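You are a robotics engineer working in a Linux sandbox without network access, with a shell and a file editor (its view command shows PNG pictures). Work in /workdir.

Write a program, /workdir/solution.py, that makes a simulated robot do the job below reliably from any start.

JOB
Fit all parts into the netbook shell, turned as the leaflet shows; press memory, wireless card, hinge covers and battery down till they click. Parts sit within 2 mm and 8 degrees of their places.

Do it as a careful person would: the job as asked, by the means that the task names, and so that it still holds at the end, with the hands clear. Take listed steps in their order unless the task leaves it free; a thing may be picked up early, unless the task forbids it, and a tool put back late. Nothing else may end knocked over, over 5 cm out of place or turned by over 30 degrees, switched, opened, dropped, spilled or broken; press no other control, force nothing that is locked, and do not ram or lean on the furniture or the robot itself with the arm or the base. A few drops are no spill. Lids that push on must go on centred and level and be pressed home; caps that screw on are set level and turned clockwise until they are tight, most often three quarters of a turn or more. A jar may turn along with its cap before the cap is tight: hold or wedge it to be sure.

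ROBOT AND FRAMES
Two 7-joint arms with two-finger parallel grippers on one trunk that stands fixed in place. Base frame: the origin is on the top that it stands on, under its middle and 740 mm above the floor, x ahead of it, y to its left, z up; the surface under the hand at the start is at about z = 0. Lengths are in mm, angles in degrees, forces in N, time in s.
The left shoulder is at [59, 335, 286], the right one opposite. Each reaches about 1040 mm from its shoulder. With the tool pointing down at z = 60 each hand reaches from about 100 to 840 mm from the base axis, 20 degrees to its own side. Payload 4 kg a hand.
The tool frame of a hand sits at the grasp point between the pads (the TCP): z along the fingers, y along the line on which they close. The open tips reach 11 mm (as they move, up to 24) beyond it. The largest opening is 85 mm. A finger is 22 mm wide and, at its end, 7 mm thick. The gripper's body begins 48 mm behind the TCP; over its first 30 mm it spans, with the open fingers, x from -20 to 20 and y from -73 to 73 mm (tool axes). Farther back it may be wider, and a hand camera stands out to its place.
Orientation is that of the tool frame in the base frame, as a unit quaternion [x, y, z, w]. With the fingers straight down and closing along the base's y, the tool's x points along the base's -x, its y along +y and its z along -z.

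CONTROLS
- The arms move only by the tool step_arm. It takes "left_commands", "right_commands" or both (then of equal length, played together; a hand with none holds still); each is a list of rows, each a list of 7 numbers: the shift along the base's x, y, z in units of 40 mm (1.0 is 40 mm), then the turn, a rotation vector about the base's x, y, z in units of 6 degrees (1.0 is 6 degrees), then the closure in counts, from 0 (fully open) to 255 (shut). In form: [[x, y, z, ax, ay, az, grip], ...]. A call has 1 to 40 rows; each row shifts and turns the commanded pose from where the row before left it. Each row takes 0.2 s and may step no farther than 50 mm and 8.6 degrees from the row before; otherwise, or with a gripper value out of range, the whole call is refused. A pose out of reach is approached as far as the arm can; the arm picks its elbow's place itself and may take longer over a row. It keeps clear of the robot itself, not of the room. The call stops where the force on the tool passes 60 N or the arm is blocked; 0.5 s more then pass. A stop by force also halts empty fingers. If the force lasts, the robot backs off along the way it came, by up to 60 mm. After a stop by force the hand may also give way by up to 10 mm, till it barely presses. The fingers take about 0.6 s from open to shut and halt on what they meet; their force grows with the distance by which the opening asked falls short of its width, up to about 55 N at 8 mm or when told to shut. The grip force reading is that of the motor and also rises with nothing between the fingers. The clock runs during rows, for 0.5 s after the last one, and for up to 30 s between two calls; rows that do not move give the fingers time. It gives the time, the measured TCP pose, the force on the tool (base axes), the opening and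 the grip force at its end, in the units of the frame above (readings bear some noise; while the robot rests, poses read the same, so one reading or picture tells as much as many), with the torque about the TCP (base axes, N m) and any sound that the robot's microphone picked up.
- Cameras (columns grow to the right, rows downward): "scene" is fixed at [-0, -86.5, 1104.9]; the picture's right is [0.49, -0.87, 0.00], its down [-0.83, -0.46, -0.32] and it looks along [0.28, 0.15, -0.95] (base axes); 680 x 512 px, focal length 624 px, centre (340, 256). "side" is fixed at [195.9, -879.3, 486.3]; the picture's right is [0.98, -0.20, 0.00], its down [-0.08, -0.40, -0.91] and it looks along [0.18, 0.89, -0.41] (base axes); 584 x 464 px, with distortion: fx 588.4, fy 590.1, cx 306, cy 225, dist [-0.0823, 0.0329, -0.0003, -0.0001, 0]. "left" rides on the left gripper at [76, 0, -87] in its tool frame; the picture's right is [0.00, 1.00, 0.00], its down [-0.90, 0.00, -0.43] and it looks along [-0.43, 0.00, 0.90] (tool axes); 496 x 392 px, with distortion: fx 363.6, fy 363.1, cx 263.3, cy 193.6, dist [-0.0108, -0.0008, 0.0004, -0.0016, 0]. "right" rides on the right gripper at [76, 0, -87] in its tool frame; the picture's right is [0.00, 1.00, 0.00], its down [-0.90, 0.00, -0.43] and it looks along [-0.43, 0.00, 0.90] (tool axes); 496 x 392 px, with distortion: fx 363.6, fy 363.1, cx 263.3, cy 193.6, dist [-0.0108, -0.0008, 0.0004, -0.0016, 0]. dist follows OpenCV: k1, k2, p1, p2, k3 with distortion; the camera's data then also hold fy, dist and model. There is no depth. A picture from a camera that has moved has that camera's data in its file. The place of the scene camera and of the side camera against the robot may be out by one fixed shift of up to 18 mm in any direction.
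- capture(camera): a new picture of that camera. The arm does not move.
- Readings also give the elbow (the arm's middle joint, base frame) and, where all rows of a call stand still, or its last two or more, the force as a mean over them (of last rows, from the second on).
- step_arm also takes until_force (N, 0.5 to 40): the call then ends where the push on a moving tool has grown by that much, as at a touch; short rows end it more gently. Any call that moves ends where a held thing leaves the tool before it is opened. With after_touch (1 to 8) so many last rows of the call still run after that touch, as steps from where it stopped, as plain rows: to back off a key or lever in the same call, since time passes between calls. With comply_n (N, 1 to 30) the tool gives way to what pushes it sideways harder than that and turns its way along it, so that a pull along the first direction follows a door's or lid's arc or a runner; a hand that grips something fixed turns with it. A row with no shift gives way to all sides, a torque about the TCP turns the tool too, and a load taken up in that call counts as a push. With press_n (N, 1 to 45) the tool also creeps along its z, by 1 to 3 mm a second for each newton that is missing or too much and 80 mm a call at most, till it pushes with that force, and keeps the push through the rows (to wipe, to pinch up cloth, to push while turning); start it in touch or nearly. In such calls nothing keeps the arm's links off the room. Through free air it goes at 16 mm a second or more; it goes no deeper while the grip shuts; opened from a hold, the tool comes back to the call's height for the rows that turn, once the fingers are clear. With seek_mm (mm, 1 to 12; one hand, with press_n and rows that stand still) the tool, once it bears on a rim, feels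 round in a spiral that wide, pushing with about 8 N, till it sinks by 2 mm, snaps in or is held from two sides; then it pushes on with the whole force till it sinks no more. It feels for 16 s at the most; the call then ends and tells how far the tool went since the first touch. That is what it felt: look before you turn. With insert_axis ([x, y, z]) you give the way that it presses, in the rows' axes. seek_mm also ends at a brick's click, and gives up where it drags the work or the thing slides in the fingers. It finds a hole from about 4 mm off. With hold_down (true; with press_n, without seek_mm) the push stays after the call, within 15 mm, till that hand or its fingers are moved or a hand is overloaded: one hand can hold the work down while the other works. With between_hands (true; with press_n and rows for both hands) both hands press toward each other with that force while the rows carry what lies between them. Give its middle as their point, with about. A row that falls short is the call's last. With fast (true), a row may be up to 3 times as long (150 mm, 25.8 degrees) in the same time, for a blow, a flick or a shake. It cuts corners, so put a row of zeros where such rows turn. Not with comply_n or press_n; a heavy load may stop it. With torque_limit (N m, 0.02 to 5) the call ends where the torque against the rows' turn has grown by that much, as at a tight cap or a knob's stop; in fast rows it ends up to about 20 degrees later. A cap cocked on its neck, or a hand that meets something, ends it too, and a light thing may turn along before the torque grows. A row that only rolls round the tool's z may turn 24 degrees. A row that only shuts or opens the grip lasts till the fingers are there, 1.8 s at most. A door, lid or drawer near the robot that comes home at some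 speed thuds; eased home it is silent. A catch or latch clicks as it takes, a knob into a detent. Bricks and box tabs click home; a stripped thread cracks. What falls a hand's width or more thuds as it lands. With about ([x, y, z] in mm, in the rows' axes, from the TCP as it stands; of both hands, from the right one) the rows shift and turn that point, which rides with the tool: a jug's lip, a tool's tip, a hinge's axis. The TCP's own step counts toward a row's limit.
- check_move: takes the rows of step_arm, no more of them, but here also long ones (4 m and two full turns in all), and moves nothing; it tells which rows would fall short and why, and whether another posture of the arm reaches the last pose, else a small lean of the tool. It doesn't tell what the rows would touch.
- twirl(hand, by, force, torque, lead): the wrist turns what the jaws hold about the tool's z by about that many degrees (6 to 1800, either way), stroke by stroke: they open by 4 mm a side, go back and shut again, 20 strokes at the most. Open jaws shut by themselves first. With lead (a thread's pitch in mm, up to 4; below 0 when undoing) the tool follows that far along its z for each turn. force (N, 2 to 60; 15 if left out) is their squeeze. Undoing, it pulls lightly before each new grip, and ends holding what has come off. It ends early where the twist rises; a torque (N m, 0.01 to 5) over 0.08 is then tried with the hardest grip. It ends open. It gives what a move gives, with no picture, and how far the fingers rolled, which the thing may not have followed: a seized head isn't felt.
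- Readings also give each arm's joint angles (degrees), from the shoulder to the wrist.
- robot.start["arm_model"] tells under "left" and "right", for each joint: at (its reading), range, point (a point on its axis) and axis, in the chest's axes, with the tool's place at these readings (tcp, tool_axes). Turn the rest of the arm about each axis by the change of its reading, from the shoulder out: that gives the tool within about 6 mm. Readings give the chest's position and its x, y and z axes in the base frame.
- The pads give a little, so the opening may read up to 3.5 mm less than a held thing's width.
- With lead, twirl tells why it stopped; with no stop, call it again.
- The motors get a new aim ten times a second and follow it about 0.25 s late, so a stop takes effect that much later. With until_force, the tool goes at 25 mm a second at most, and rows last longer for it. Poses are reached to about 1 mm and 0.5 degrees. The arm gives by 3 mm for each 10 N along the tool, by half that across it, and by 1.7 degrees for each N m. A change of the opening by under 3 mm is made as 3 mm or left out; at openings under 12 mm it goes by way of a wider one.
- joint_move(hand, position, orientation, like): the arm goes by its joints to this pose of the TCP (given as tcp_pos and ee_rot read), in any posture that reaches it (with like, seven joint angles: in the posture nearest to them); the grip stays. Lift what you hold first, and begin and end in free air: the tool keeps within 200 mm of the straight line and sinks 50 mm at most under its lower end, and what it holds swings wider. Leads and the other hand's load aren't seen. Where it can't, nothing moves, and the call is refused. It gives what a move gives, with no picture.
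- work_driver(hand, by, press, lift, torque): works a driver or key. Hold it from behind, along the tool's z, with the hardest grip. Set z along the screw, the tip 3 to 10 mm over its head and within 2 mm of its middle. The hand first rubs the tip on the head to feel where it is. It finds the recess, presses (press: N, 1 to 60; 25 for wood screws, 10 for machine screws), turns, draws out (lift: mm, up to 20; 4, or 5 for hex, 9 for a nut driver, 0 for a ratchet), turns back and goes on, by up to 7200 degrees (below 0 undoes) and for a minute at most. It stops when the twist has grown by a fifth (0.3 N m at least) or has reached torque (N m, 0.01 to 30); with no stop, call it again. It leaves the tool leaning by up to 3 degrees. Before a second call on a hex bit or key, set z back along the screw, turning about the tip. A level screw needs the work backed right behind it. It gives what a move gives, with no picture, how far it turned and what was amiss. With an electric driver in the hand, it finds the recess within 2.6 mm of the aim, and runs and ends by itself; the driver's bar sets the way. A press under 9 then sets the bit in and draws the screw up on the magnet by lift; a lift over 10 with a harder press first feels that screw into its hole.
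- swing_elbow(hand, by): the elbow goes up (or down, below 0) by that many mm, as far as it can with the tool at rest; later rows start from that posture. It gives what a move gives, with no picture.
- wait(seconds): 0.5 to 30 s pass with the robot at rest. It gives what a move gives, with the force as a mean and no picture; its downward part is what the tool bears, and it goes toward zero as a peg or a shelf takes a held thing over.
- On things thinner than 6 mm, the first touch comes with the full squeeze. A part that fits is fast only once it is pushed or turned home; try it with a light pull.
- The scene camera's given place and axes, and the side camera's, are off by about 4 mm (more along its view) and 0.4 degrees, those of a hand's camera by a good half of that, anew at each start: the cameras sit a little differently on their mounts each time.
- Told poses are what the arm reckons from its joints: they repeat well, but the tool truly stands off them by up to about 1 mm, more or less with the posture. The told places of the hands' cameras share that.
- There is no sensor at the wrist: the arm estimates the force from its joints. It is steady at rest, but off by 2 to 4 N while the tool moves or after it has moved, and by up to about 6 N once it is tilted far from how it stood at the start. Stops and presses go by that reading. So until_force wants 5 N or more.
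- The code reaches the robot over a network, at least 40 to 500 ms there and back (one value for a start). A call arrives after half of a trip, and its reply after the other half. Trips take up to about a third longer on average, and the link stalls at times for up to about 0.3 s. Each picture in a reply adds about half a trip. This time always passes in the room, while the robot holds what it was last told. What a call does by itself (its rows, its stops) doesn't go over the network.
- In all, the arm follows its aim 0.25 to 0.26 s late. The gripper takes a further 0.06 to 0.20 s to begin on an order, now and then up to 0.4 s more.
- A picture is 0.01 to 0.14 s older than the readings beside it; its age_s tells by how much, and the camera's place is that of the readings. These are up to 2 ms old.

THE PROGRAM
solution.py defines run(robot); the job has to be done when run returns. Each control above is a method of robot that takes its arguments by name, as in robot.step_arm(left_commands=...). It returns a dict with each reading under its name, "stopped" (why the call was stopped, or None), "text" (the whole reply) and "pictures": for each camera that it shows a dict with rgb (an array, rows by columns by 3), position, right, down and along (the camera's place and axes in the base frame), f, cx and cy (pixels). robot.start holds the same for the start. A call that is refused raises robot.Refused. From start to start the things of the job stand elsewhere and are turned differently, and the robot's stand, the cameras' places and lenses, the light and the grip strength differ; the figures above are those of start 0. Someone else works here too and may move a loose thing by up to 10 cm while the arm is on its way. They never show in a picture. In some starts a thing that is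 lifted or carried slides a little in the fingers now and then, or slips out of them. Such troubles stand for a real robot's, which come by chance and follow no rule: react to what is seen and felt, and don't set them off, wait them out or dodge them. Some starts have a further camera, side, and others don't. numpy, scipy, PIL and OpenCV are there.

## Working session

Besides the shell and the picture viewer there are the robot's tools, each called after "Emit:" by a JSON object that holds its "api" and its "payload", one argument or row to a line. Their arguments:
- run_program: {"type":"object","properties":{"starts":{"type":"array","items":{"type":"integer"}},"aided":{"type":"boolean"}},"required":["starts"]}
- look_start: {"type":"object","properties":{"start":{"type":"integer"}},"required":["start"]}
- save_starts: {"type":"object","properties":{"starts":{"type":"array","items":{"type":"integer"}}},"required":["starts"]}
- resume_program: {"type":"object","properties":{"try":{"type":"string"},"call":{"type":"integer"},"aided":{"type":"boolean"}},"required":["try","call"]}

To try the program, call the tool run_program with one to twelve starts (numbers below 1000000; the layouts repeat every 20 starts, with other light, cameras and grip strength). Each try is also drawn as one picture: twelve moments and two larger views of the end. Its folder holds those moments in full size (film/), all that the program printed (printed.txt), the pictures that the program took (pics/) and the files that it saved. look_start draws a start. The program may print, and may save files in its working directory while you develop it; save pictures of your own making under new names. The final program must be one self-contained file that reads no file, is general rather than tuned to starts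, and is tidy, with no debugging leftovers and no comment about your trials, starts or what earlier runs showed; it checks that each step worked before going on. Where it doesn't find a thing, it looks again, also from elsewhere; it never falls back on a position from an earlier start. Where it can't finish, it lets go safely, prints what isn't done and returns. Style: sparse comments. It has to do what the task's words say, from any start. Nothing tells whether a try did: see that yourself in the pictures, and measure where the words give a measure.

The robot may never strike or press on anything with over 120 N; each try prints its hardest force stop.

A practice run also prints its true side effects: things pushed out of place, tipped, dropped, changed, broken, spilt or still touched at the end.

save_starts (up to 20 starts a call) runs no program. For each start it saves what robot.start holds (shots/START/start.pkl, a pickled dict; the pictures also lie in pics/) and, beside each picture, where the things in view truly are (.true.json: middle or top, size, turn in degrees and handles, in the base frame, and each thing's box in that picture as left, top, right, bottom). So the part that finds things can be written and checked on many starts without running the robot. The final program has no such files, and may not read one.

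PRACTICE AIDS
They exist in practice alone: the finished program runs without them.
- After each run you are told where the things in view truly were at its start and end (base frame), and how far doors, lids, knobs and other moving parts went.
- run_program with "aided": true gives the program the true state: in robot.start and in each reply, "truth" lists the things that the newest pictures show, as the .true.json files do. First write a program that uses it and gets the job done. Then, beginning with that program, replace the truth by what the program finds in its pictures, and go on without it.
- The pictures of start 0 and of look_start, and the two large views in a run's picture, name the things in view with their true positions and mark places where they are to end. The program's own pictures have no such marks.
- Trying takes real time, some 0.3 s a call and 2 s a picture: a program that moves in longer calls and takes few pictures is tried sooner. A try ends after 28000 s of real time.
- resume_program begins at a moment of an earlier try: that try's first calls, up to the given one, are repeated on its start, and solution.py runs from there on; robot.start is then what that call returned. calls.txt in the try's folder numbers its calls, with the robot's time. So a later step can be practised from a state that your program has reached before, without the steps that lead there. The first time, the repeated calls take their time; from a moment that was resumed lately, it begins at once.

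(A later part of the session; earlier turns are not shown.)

Emit:
{"api": "run_program", "payload": {
  "starts": [1,10,11,12,13,14,16,17,18,19]
}}

```text
start 1: the program ran to its end; ended at 142 s after 92 calls; force stops 0; side effects: none; picture: runs/012_start1/film.png
truly, at the start (base frame, mm): green main board middle [396.0, 45.0, 20.0], turned -154.0 degrees; coin cell middle [199.0, -134.0, 18.0], turned -45.0 degrees; copper heat sink middle [478.0, -41.0, 14.0], turned -89.0 degrees; flat fan middle [275.0, -21.0, 14.0], turned 134.0 degrees; port board middle [749.0, -491.0, 14.0], turned -60.0 degrees; flash drive middle [736.0, -332.0, 13.0], turned -49.0 degrees; card reader middle [696.0, -366.0, 14.0], turned -18.0 degrees; charging inlet middle [840.0, -361.0, 8.0], turned 176.0 degrees; netbook speaker middle [234.0, -417.0, 8.0], turned -62.0 degrees; drive buffer middle [810.0, -450.0, 15.0], turned -160.0 degrees; lid hinge middle [624.0, -397.0, 17.0], turned 8.0 degrees; netbook speaker middle [328.0, -374.0, 8.0], turned 92.0 degrees; drive buffer middle [690.0, -416.0, 15.0], turned 77.0 degrees; lid hinge middle [639.0, -474.0, 17.0], turned -45.0 degrees; blue memory module middle [259.0, -109.0, 17.0], turned -45.0 degrees; wireless card middle [325.0, -170.0, 17.0], turned -39.0 degrees
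truly, at the end (base frame, mm): green main board middle [396.0, 45.0, 20.0], turned -154.0 degrees; coin cell middle [199.0, -134.0, 18.0], turned -45.0 degrees; copper heat sink middle [478.0, -41.0, 14.0], turned -89.0 degrees; flat fan middle [275.0, -21.0, 14.0], turned 134.0 degrees; port board middle [749.0, -491.0, 14.0], turned -60.0 degrees; flash drive middle [736.0, -332.0, 13.0], turned -49.0 degrees; card reader middle [696.0, -366.0, 14.0], turned -18.0 degrees; charging inlet middle [840.0, -361.0, 8.0], turned 176.0 degrees; netbook speaker middle [234.0, -417.0, 8.0], turned -62.0 degrees; drive buffer middle [810.0, -450.0, 15.0], turned -160.0 degrees; lid hinge middle [624.0, -397.0, 17.0], turned 8.0 degrees; netbook speaker middle [328.0, -374.0, 8.0], turned 92.0 degrees; drive buffer middle [690.0, -416.0, 15.0], turned 77.0 degrees; lid hinge middle [639.0, -474.0, 17.0], turned -45.0 degrees; blue memory module middle [259.0, -109.0, 17.0], turned -45.0 degrees; wireless card middle [325.0, -170.0, 17.0], turned -39.0 degrees

start 10: the program ran to its end; ended at 101 s after 81 calls; force stops 0; side effects: none; picture: runs/012_start10/film.png
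truly, at the start (base frame, mm): green main board middle [486.0, 259.0, 21.0], turned 10.0 degrees; coin cell middle [246.0, 265.0, 18.0], turned -90.0 degrees; copper heat sink middle [444.0, 125.0, 14.0], turned 3.0 degrees; flat fan middle [360.0, 238.0, 14.0], turned 96.0 degrees; port board middle [415.0, -304.0, 14.0], turned -168.0 degrees; flash drive middle [486.0, -255.0, 13.0], turned -94.0 degrees; card reader middle [419.0, -242.0, 14.0], turned -83.0 degrees; charging inlet middle [501.0, -398.0, 16.0], turned 37.0 degrees; netbook speaker middle [180.0, 125.0, 8.0], turned 102.0 degrees; drive buffer middle [363.0, -331.0, 15.0], turned 45.0 degrees; lid hinge middle [349.0, -240.0, 17.0], turned -95.0 degrees; netbook speaker middle [194.0, 179.0, 8.0], turned -66.0 degrees; drive buffer middle [334.0, -350.0, 15.0], turned 50.0 degrees; lid hinge middle [428.0, -415.0, 14.0], turned 48.0 degrees; blue memory module middle [306.0, 240.0, 17.0], turned -90.0 degrees; wireless card middle [309.0, 150.0, 17.0], turned -84.0 degrees
truly, at the end (base frame, mm): green main board middle [486.0, 259.0, 21.0], turned 10.0 degrees; coin cell middle [246.0, 265.0, 18.0], turned -90.0 degrees; copper heat sink middle [444.0, 125.0, 14.0], turned 3.0 degrees; flat fan middle [360.0, 238.0, 14.0], turned 96.0 degrees; port board middle [415.0, -304.0, 14.0], turned -168.0 degrees; flash drive middle [486.0, -255.0, 13.0], turned -94.0 degrees; card reader middle [419.0, -242.0, 14.0], turned -83.0 degrees; charging inlet middle [501.0, -398.0, 16.0], turned 37.0 degrees; netbook speaker middle [180.0, 125.0, 8.0], turned 102.0 degrees; drive buffer middle [363.0, -331.0, 15.0], turned 45.0 degrees; lid hinge middle [349.0, -240.0, 17.0], turned -95.0 degrees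; netbook speaker middle [194.0, 179.0, 8.0], turned -66.0 degrees; drive buffer middle [334.0, -350.0, 15.0], turned 50.0 degrees; lid hinge middle [428.0, -415.0, 14.0], turned 48.0 degrees; blue memory module middle [306.0, 240.0, 17.0], turned -90.0 degrees; wireless card middle [309.0, 150.0, 17.0], turned -84.0 degrees

start 11: the program ran to its end; ended at 129 s after 93 calls; force stops 0; side effects: none; picture: runs/012_start11/film.png
truly, at the start (base frame, mm): green main board middle [472.0, 266.0, 20.0], turned 81.0 degrees; coin cell middle [246.0, 265.0, 18.0], turned -90.0 degrees; copper heat sink middle [373.0, 162.0, 14.0], turned -95.0 degrees; flat fan middle [371.0, 255.0, 14.0], turned -86.0 degrees; port board middle [507.0, -415.0, 11.0], turned 92.0 degrees; flash drive middle [508.0, -251.0, 13.0], turned 6.0 degrees; card reader middle [401.0, -250.0, 14.0], turned -58.0 degrees; charging inlet middle [484.0, -313.0, 16.0], turned -70.0 degrees; netbook speaker middle [241.0, 122.0, 16.0], turned -2.0 degrees; drive buffer middle [394.0, -337.0, 15.0], turned -9.0 degrees; lid hinge middle [349.0, -240.0, 17.0], turned -95.0 degrees; netbook speaker middle [226.0, 72.0, 16.0], turned 60.0 degrees; drive buffer middle [391.0, -290.0, 15.0], turned 91.0 degrees; lid hinge middle [327.0, -357.0, 17.0], turned 153.0 degrees; blue memory module middle [306.0, 240.0, 17.0], turned -90.0 degrees; wireless card middle [309.0, 150.0, 17.0], turned -84.0 degrees
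truly, at the end (base frame, mm): green main board middle [472.0, 266.0, 20.0], turned 81.0 degrees; coin cell middle [246.0, 265.0, 18.0], turned -90.0 degrees; copper heat sink middle [373.0, 162.0, 14.0], turned -95.0 degrees; flat fan middle [371.0, 255.0, 14.0], turned -86.0 degrees; port board middle [507.0, -415.0, 11.0], turned 92.0 degrees; flash drive middle [508.0, -251.0, 13.0], turned 6.0 degrees; card reader middle [401.0, -250.0, 14.0], turned -58.0 degrees; charging inlet middle [484.0, -313.0, 16.0], turned -70.0 degrees; netbook speaker middle [241.0, 122.0, 16.0], turned -2.0 degrees; drive buffer middle [394.0, -337.0, 15.0], turned -9.0 degrees; lid hinge middle [349.0, -240.0, 17.0], turned -95.0 degrees; netbook speaker middle [226.0, 72.0, 16.0], turned 60.0 degrees; drive buffer middle [391.0, -290.0, 15.0], turned 91.0 degrees; lid hinge middle [327.0, -357.0, 17.0], turned 153.0 degrees; blue memory module middle [306.0, 240.0, 17.0], turned -90.0 degrees; wireless card middle [309.0, 150.0, 17.0], turned -84.0 degrees

start 12: the program ran to its end; ended at 126 s after 78 calls; force stops 0; side effects: none; picture: runs/012_start12/film.png
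truly, at the start (base frame, mm): green main board middle [435.0, 273.0, 20.0], turned -3.0 degrees; coin cell middle [196.0, 315.0, 18.0], turned -90.0 degrees; copper heat sink middle [323.0, 212.0, 14.0], turned -95.0 degrees; flat fan middle [321.0, 305.0, 14.0], turned -86.0 degrees; port board middle [475.0, -350.0, 15.0], turned -94.0 degrees; flash drive middle [436.0, -205.0, 13.0], turned -94.0 degrees; card reader middle [357.0, -170.0, 14.0], turned 5.0 degrees; charging inlet middle [385.0, -373.0, 9.0], turned 66.0 degrees; netbook speaker middle [68.0, 52.0, 8.0], turned -152.0 degrees; lid hinge middle [306.0, -171.0, 17.0], turned -165.0 degrees; netbook speaker middle [135.0, 80.0, 8.0], turned 50.0 degrees; drive buffer middle [491.0, -297.0, 7.0], turned 9.0 degrees; lid hinge middle [286.0, -313.0, 17.0], turned 76.0 degrees; blue memory module middle [256.0, 290.0, 17.0], turned -90.0 degrees; wireless card middle [259.0, 200.0, 17.0], turned -84.0 degrees; hinge cover middle [98.0, -77.0, 9.0], turned 156.0 degrees
truly, at the end (base frame, mm): green main board middle [435.0, 273.0, 20.0], turned -3.0 degrees; coin cell middle [196.0, 315.0, 18.0], turned -90.0 degrees; copper heat sink middle [323.0, 212.0, 14.0], turned -95.0 degrees; flat fan middle [321.0, 305.0, 14.0], turned -86.0 degrees; port board middle [475.0, -350.0, 15.0], turned -94.0 degrees; flash drive middle [436.0, -205.0, 13.0], turned -94.0 degrees; card reader middle [357.0, -170.0, 14.0], turned 5.0 degrees; charging inlet middle [385.0, -373.0, 9.0], turned 66.0 degrees; netbook speaker middle [68.0, 52.0, 8.0], turned -152.0 degrees; lid hinge middle [306.0, -171.0, 17.0], turned -165.0 degrees; netbook speaker middle [135.0, 80.0, 8.0], turned 50.0 degrees; drive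 buffer middle [491.0, -297.0, 7.0], turned 9.0 degrees; lid hinge middle [286.0, -313.0, 17.0], turned 76.0 degrees; blue memory module middle [256.0, 290.0, 17.0], turned -90.0 degrees; wireless card middle [259.0, 200.0, 17.0], turned -84.0 degrees; hinge cover middle [98.0, -77.0, 9.0], turned 156.0 degrees

start 13: the program ran to its end; ended at 110 s after 79 calls; force stops 0; side effects: none; picture: runs/012_start13/film.png
truly, at the start (base frame, mm): green main board middle [469.0, 255.0, 23.0], turned -90.0 degrees; coin cell middle [246.0, 315.0, 18.0], turned -90.0 degrees; copper heat sink middle [373.0, 212.0, 14.0], turned -95.0 degrees; flat fan middle [371.0, 305.0, 14.0], turned -86.0 degrees; port board middle [546.0, -279.0, 11.0], turned 123.0 degrees; flash drive middle [486.0, -205.0, 13.0], turned -94.0 degrees; card reader middle [419.0, -192.0, 14.0], turned -83.0 degrees; charging inlet middle [333.0, -311.0, 16.0], turned 134.0 degrees; netbook speaker middle [181.0, 333.0, 8.0], turned -156.0 degrees; drive buffer middle [415.0, -349.0, 15.0], turned 127.0 degrees; lid hinge middle [370.0, -221.0, 17.0], turned 86.0 degrees; netbook speaker middle [245.0, 132.0, 16.0], turned 136.0 degrees; drive buffer middle [532.0, -361.0, 7.0], turned -16.0 degrees; lid hinge middle [412.0, -307.0, 17.0], turned -45.0 degrees; blue memory module middle [306.0, 290.0, 17.0], turned -90.0 degrees; wireless card middle [309.0, 200.0, 17.0], turned -84.0 degrees
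truly, at the end (base frame, mm): green main board middle [469.0, 255.0, 23.0], turned -90.0 degrees; coin cell middle [246.0, 315.0, 18.0], turned -90.0 degrees; copper heat sink middle [373.0, 212.0, 14.0], turned -95.0 degrees; flat fan middle [371.0, 305.0, 14.0], turned -86.0 degrees; port board middle [546.0, -279.0, 11.0], turned 123.0 degrees; flash drive middle [486.0, -205.0, 13.0], turned -94.0 degrees; card reader middle [419.0, -192.0, 14.0], turned -83.0 degrees; charging inlet middle [333.0, -311.0, 16.0], turned 134.0 degrees; netbook speaker middle [181.0, 333.0, 8.0], turned -156.0 degrees; drive buffer middle [415.0, -349.0, 15.0], turned 127.0 degrees; lid hinge middle [370.0, -221.0, 17.0], turned 86.0 degrees; netbook speaker middle [245.0, 132.0, 16.0], turned 136.0 degrees; drive buffer middle [532.0, -361.0, 7.0], turned -16.0 degrees; lid hinge middle [412.0, -307.0, 17.0], turned -45.0 degrees; blue memory module middle [306.0, 290.0, 17.0], turned -90.0 degrees; wireless card middle [309.0, 200.0, 17.0], turned -84.0 degrees

start 14: the program ran to its end; ended at 131 s after 88 calls; force stops 0; side effects: none; picture: runs/012_start14/film.png
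truly, at the start (base frame, mm): green main board middle [515.0, 276.0, 19.0], turned -54.0 degrees; coin cell middle [246.0, 265.0, 18.0], turned -90.0 degrees; copper heat sink middle [366.0, 143.0, 14.0], turned 0.0 degrees; flat fan middle [371.0, 255.0, 14.0], turned -86.0 degrees; port board middle [523.0, -335.0, 14.0], turned 175.0 degrees; flash drive middle [480.0, -242.0, 13.0], turned 115.0 degrees; card reader middle [419.0, -242.0, 14.0], turned -83.0 degrees; charging inlet middle [385.0, -360.0, 16.0], turned 36.0 degrees; netbook speaker middle [173.0, 115.0, 8.0], turned -167.0 degrees; drive buffer middle [395.0, -408.0, 7.0], turned -115.0 degrees; lid hinge middle [343.0, -263.0, 17.0], turned -159.0 degrees; netbook speaker middle [130.0, -8.0, 8.0], turned 23.0 degrees; drive buffer middle [515.0, -399.0, 15.0], turned 142.0 degrees; lid hinge middle [331.0, -366.0, 17.0], turned 143.0 degrees; blue memory module middle [306.0, 240.0, 17.0], turned -90.0 degrees; wireless card middle [309.0, 150.0, 17.0], turned -84.0 degrees
truly, at the end (base frame, mm): green main board middle [515.0, 276.0, 19.0], turned -54.0 degrees; coin cell middle [246.0, 265.0, 18.0], turned -90.0 degrees; copper heat sink middle [366.0, 143.0, 14.0], turned 0.0 degrees; flat fan middle [371.0, 255.0, 14.0], turned -86.0 degrees; port board middle [523.0, -335.0, 14.0], turned 175.0 degrees; flash drive middle [480.0, -242.0, 13.0], turned 115.0 degrees; card reader middle [419.0, -242.0, 14.0], turned -83.0 degrees; charging inlet middle [385.0, -360.0, 16.0], turned 36.0 degrees; netbook speaker middle [173.0, 115.0, 8.0], turned -167.0 degrees; drive buffer middle [395.0, -408.0, 7.0], turned -115.0 degrees; lid hinge middle [343.0, -263.0, 17.0], turned -159.0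 degrees; netbook speaker middle [130.0, -8.0, 8.0], turned 23.0 degrees; drive buffer middle [515.0, -399.0, 15.0], turned 142.0 degrees; lid hinge middle [331.0, -366.0, 17.0], turned 143.0 degrees; blue memory module middle [306.0, 240.0, 17.0], turned -90.0 degrees; wireless card middle [309.0, 150.0, 17.0], turned -84.0 degrees

start 16: the program ran to its end; ended at 100 s after 77 calls; force stops 0; side effects: none; picture: runs/012_start16/film.png
truly, at the start (base frame, mm): green main board middle [508.0, 228.0, 20.0], turned -173.0 degrees; coin cell middle [246.0, 215.0, 18.0], turned -90.0 degrees; copper heat sink middle [373.0, 112.0, 14.0], turned -95.0 degrees; flat fan middle [389.0, 228.0, 14.0], turned -105.0 degrees; port board middle [392.0, -463.0, 12.0], turned 52.0 degrees; flash drive middle [499.0, -320.0, 13.0], turned -111.0 degrees; card reader middle [408.0, -281.0, 14.0], turned -65.0 degrees; charging inlet middle [538.0, -463.0, 8.0], turned 5.0 degrees; netbook speaker middle [249.0, 32.0, 16.0], turned -24.0 degrees; drive buffer middle [485.0, -429.0, 15.0], turned -122.0 degrees; lid hinge middle [349.0, -290.0, 17.0], turned -95.0 degrees; netbook speaker middle [182.0, 38.0, 8.0], turned 8.0 degrees; drive buffer middle [510.0, -464.0, 7.0], turned -3.0 degrees; lid hinge middle [330.0, -360.0, 17.0], turned -113.0 degrees; blue memory module middle [306.0, 190.0, 17.0], turned -90.0 degrees; wireless card middle [309.0, 100.0, 17.0], turned -84.0 degrees
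truly, at the end (base frame, mm): green main board middle [508.0, 228.0, 20.0], turned -173.0 degrees; coin cell middle [246.0, 215.0, 18.0], turned -90.0 degrees; copper heat sink middle [373.0, 112.0, 14.0], turned -95.0 degrees; flat fan middle [389.0, 228.0, 14.0], turned -105.0 degrees; port board middle [392.0, -463.0, 12.0], turned 52.0 degrees; flash drive middle [499.0, -320.0, 13.0], turned -111.0 degrees; card reader middle [408.0, -281.0, 14.0], turned -65.0 degrees; charging inlet middle [538.0, -463.0, 8.0], turned 5.0 degrees; netbook speaker middle [249.0, 32.0, 16.0], turned -24.0 degrees; drive buffer middle [485.0, -429.0, 15.0], turned -122.0 degrees; lid hinge middle [349.0, -290.0, 17.0], turned -95.0 degrees; netbook speaker middle [182.0, 38.0, 8.0], turned 8.0 degrees; drive buffer middle [510.0, -464.0, 7.0], turned -3.0 degrees; lid hinge middle [330.0, -360.0, 17.0], turned -113.0 degrees; blue memory module middle [306.0, 190.0, 17.0], turned -90.0 degrees; wireless card middle [309.0, 100.0, 17.0], turned -84.0 degrees

start 17: the program ran to its end; ended at 119 s after 91 calls; force stops 0; side effects: none; picture: runs/012_start17/film.png
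truly, at the start (base frame, mm): green main board middle [469.0, 205.0, 23.0], turned -90.0 degrees; coin cell middle [246.0, 265.0, 18.0], turned -90.0 degrees; copper heat sink middle [373.0, 162.0, 14.0], turned -95.0 degrees; flat fan middle [384.0, 289.0, 14.0], turned 174.0 degrees; port board middle [475.0, -408.0, 12.0], turned 48.0 degrees; flash drive middle [486.0, -255.0, 13.0], turned -94.0 degrees; card reader middle [419.0, -242.0, 14.0], turned -83.0 degrees; charging inlet middle [511.0, -338.0, 16.0], turned -28.0 degrees; netbook speaker middle [184.0, 132.0, 8.0], turned -94.0 degrees; drive buffer middle [465.0, -354.0, 15.0], turned 5.0 degrees; lid hinge middle [349.0, -240.0, 17.0], turned -95.0 degrees; netbook speaker middle [160.0, -30.0, 8.0], turned -56.0 degrees; drive buffer middle [406.0, -285.0, 15.0], turned 0.0 degrees; lid hinge middle [533.0, -383.0, 14.0], turned -179.0 degrees; blue memory module middle [306.0, 240.0, 17.0], turned -90.0 degrees; wireless card middle [309.0, 150.0, 17.0], turned -84.0 degrees
truly, at the end (base frame, mm): green main board middle [469.0, 205.0, 23.0], turned -90.0 degrees; coin cell middle [246.0, 265.0, 18.0], turned -90.0 degrees; copper heat sink middle [373.0, 162.0, 14.0], turned -95.0 degrees; flat fan middle [384.0, 289.0, 14.0], turned 174.0 degrees; port board middle [475.0, -408.0, 12.0], turned 48.0 degrees; flash drive middle [486.0, -255.0, 13.0], turned -94.0 degrees; card reader middle [419.0, -242.0, 14.0], turned -83.0 degrees; charging inlet middle [511.0, -338.0, 16.0], turned -28.0 degrees; netbook speaker middle [184.0, 132.0, 8.0], turned -94.0 degrees; drive buffer middle [465.0, -354.0, 15.0], turned 5.0 degrees; lid hinge middle [349.0, -240.0, 17.0], turned -95.0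 degrees; netbook speaker middle [160.0, -30.0, 8.0], turned -56.0 degrees; drive buffer middle [406.0, -285.0, 15.0], turned 0.0 degrees; lid hinge middle [533.0, -383.0, 14.0], turned -179.0 degrees; blue memory module middle [306.0, 240.0, 17.0], turned -90.0 degrees; wireless card middle [309.0, 150.0, 17.0], turned -84.0 degrees

start 18: the program ran to its end; ended at 138 s after 83 calls; force stops 0; side effects: none; picture: runs/012_start18/film.png
truly, at the start (base frame, mm): green main board middle [469.0, 255.0, 23.0], turned -90.0 degrees; coin cell middle [246.0, 315.0, 18.0], turned -90.0 degrees; copper heat sink middle [373.0, 212.0, 14.0], turned -95.0 degrees; flat fan middle [365.0, 322.0, 14.0], turned 58.0 degrees; port board middle [522.0, -342.0, 16.0], turned 28.0 degrees; flash drive middle [486.0, -205.0, 13.0], turned -94.0 degrees; card reader middle [419.0, -192.0, 14.0], turned -83.0 degrees; charging inlet middle [346.0, -307.0, 16.0], turned 163.0 degrees; netbook speaker middle [200.0, 142.0, 11.0], turned -56.0 degrees; drive buffer middle [590.0, -250.0, 7.0], turned 25.0 degrees; lid hinge middle [342.0, -163.0, 17.0], turned -102.0 degrees; netbook speaker middle [154.0, 60.0, 8.0], turned 37.0 degrees; drive buffer middle [418.0, -284.0, 15.0], turned 22.0 degrees; lid hinge middle [373.0, -261.0, 17.0], turned -175.0 degrees; blue memory module middle [306.0, 290.0, 17.0], turned -90.0 degrees; wireless card middle [309.0, 200.0, 17.0], turned -84.0 degrees
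truly, at the end (base frame, mm): green main board middle [469.0, 255.0, 23.0], turned -90.0 degrees; coin cell middle [246.0, 315.0, 18.0], turned -90.0 degrees; copper heat sink middle [373.0, 212.0, 14.0], turned -95.0 degrees; flat fan middle [365.0, 322.0, 14.0], turned 58.0 degrees; port board middle [522.0, -342.0, 16.0], turned 28.0 degrees; flash drive middle [486.0, -205.0, 13.0], turned -94.0 degrees; card reader middle [419.0, -192.0, 14.0], turned -83.0 degrees; charging inlet middle [346.0, -307.0, 16.0], turned 163.0 degrees; netbook speaker middle [200.0, 142.0, 11.0], turned -56.0 degrees; drive buffer middle [590.0, -250.0, 7.0], turned 25.0 degrees; lid hinge middle [342.0, -163.0, 17.0], turned -102.0 degrees; netbook speaker middle [154.0, 60.0, 8.0], turned 37.0 degrees; drive buffer middle [418.0, -284.0, 15.0], turned 22.0 degrees; lid hinge middle [373.0, -261.0, 17.0], turned -175.0 degrees; blue memory module middle [306.0, 290.0, 17.0], turned -90.0 degrees; wireless card middle [309.0, 200.0, 17.0], turned -84.0 degrees

start 19: the program ran to its end; ended at 113 s after 85 calls; force stops 0; side effects: none; picture: runs/012_start19/film.png
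truly, at the start (base frame, mm): green main board middle [484.0, 234.0, 23.0], turned 90.0 degrees; coin cell middle [246.0, 265.0, 18.0], turned -90.0 degrees; copper heat sink middle [389.0, 146.0, 14.0], turned -143.0 degrees; flat fan middle [369.0, 275.0, 14.0], turned -114.0 degrees; port board middle [446.0, -351.0, 14.0], turned -159.0 degrees; flash drive middle [486.0, -255.0, 13.0], turned -94.0 degrees; card reader middle [419.0, -242.0, 14.0], turned -83.0 degrees; charging inlet middle [538.0, -362.0, 8.0], turned 170.0 degrees; netbook speaker middle [292.0, 315.0, 8.0], turned 0.0 degrees; drive buffer middle [494.0, -409.0, 5.0], turned 7.0 degrees; lid hinge middle [377.0, -229.0, 17.0], turned -2.0 degrees; netbook speaker middle [286.0, 15.0, 16.0], turned 179.0 degrees; drive buffer middle [536.0, -294.0, 7.0], turned 9.0 degrees; lid hinge middle [315.0, -227.0, 17.0], turned 153.0 degrees; blue memory module middle [306.0, 240.0, 17.0], turned -90.0 degrees; wireless card middle [309.0, 150.0, 17.0], turned -84.0 degrees
truly, at the end (base frame, mm): green main board middle [484.0, 234.0, 23.0], turned 90.0 degrees; coin cell middle [246.0, 265.0, 18.0], turned -90.0 degrees; copper heat sink middle [389.0, 146.0, 14.0], turned -143.0 degrees; flat fan middle [369.0, 275.0, 14.0], turned -114.0 degrees; port board middle [446.0, -351.0, 14.0], turned -159.0 degrees; flash drive middle [486.0, -255.0, 13.0], turned -94.0 degrees; card reader middle [419.0, -242.0, 14.0], turned -83.0 degrees; charging inlet middle [538.0, -362.0, 8.0], turned 170.0 degrees; netbook speaker middle [292.0, 315.0, 8.0], turned 0.0 degrees; drive buffer middle [494.0, -409.0, 5.0], turned 7.0 degrees; lid hinge middle [377.0, -229.0, 17.0], turned -2.0 degrees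; netbook speaker middle [286.0, 15.0, 16.0], turned 179.0 degrees; drive buffer middle [536.0, -294.0, 7.0], turned 9.0 degrees; lid hinge middle [315.0, -227.0, 17.0], turned 153.0 degrees; blue memory module middle [306.0, 240.0, 17.0], turned -90.0 degrees; wireless card middle [309.0, 150.0, 17.0], turned -84.0 degrees
```

```bash
cd /workdir; for d in runs/012*; do echo $d $(grep -c "fall short" $d/log.txt) $(grep -c "stopped\|leant" $d/log.txt) $(grep -c "False" $d/log.txt) $(grep "^guess" $d/log.txt| cut -c1-60) ; done
```

```text
runs/012_start1 2 0 0 guess 0.9693156 [ 517.5 -242.5 8. ] -50.0 0.6489314620282 guess 1.2727349 [ 527.5 -242.5 8. ] -45.0 0.6251474786879 guess 1.2884246 [ 527.5 -242.5 8. ] -45.0 0.5933036452415
runs/012_start10 5 0 0 guess 1.6662076 [402.5 -52.5 8. ] -90.0 0.6920487609199891
runs/012_start11 10 0 0 guess 1.9252452 [402.5 -52.5 8. ] -90.0 0.5232900613487018
runs/012_start12 0 0 0 guess 1.8726996 [352.5 2.5 8. ] -90.0 0.5681328390846705
runs/012_start13 0 0 0 guess 1.9585342 [402.5 -2.5 8. ] -90.0 0.57653544390008 [
runs/012_start14 5 0 0 guess 1.9044118 [402.5 -52.5 8. ] -90.0 0.4912998676358777
runs/012_start16 0 0 0 guess 1.9754902 [ 407.5 -102.5 8. ] -90.0 0.5910809621050
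runs/012_start17 10 0 0 guess 1.9289216 [402.5 -47.5 8. ] -90.0 0.525215144085695
runs/012_start18 0 0 0 guess 1.8533897 [402.5 -2.5 8. ] -90.0 0.4460737512935536
runs/012_start19 5 0 0 guess 1.947304 [402.5 -52.5 8. ] -90.0 0.5184994877041375
```

```bash
cd /workdir && ls && cat mk.sh && wc -l src/*.py *.py
```

```text
X18.pkl
__pycache__
body.py
body_survey.py
body_thin.py
dev.py
ex.py
geo.py
kin.py
m2.py
m3.py
m4.py
m5.py
m6.py
m7.py
m_shell.py
mk.sh
mounts.pkl
par_shell.pkl
par_shell2.pkl
pics
runs
shots
solution.py
spy.py
src
start0
t1.py
t2.py
v
#!/bin/bash
cd /workdir; cat src/*.py spy.py ${1:-body.py} > solution.py; python3 -m py_compile solution.py
   216 src/a_base.py
    11 src/b_stuff.py
   194 src/c_models.py
   171 src/d_view.py
   101 src/f_bench.py
   276 src/g_arm.py
   214 src/h_plan.py
    76 src/i_find.py
   242 src/j_job.py
    38 body.py
    31 body_survey.py
    61 body_thin.py
    52 dev.py
    31 ex.py
    37 geo.py
    21 kin.py
    24 m2.py
    21 m3.py
    50 m4.py
    23 m5.py
    16 m6.py
    16 m7.py
    45 m_shell.py
  1569 solution.py
    37 spy.py
    14 t1.py
    27 t2.py
  3614 total
```

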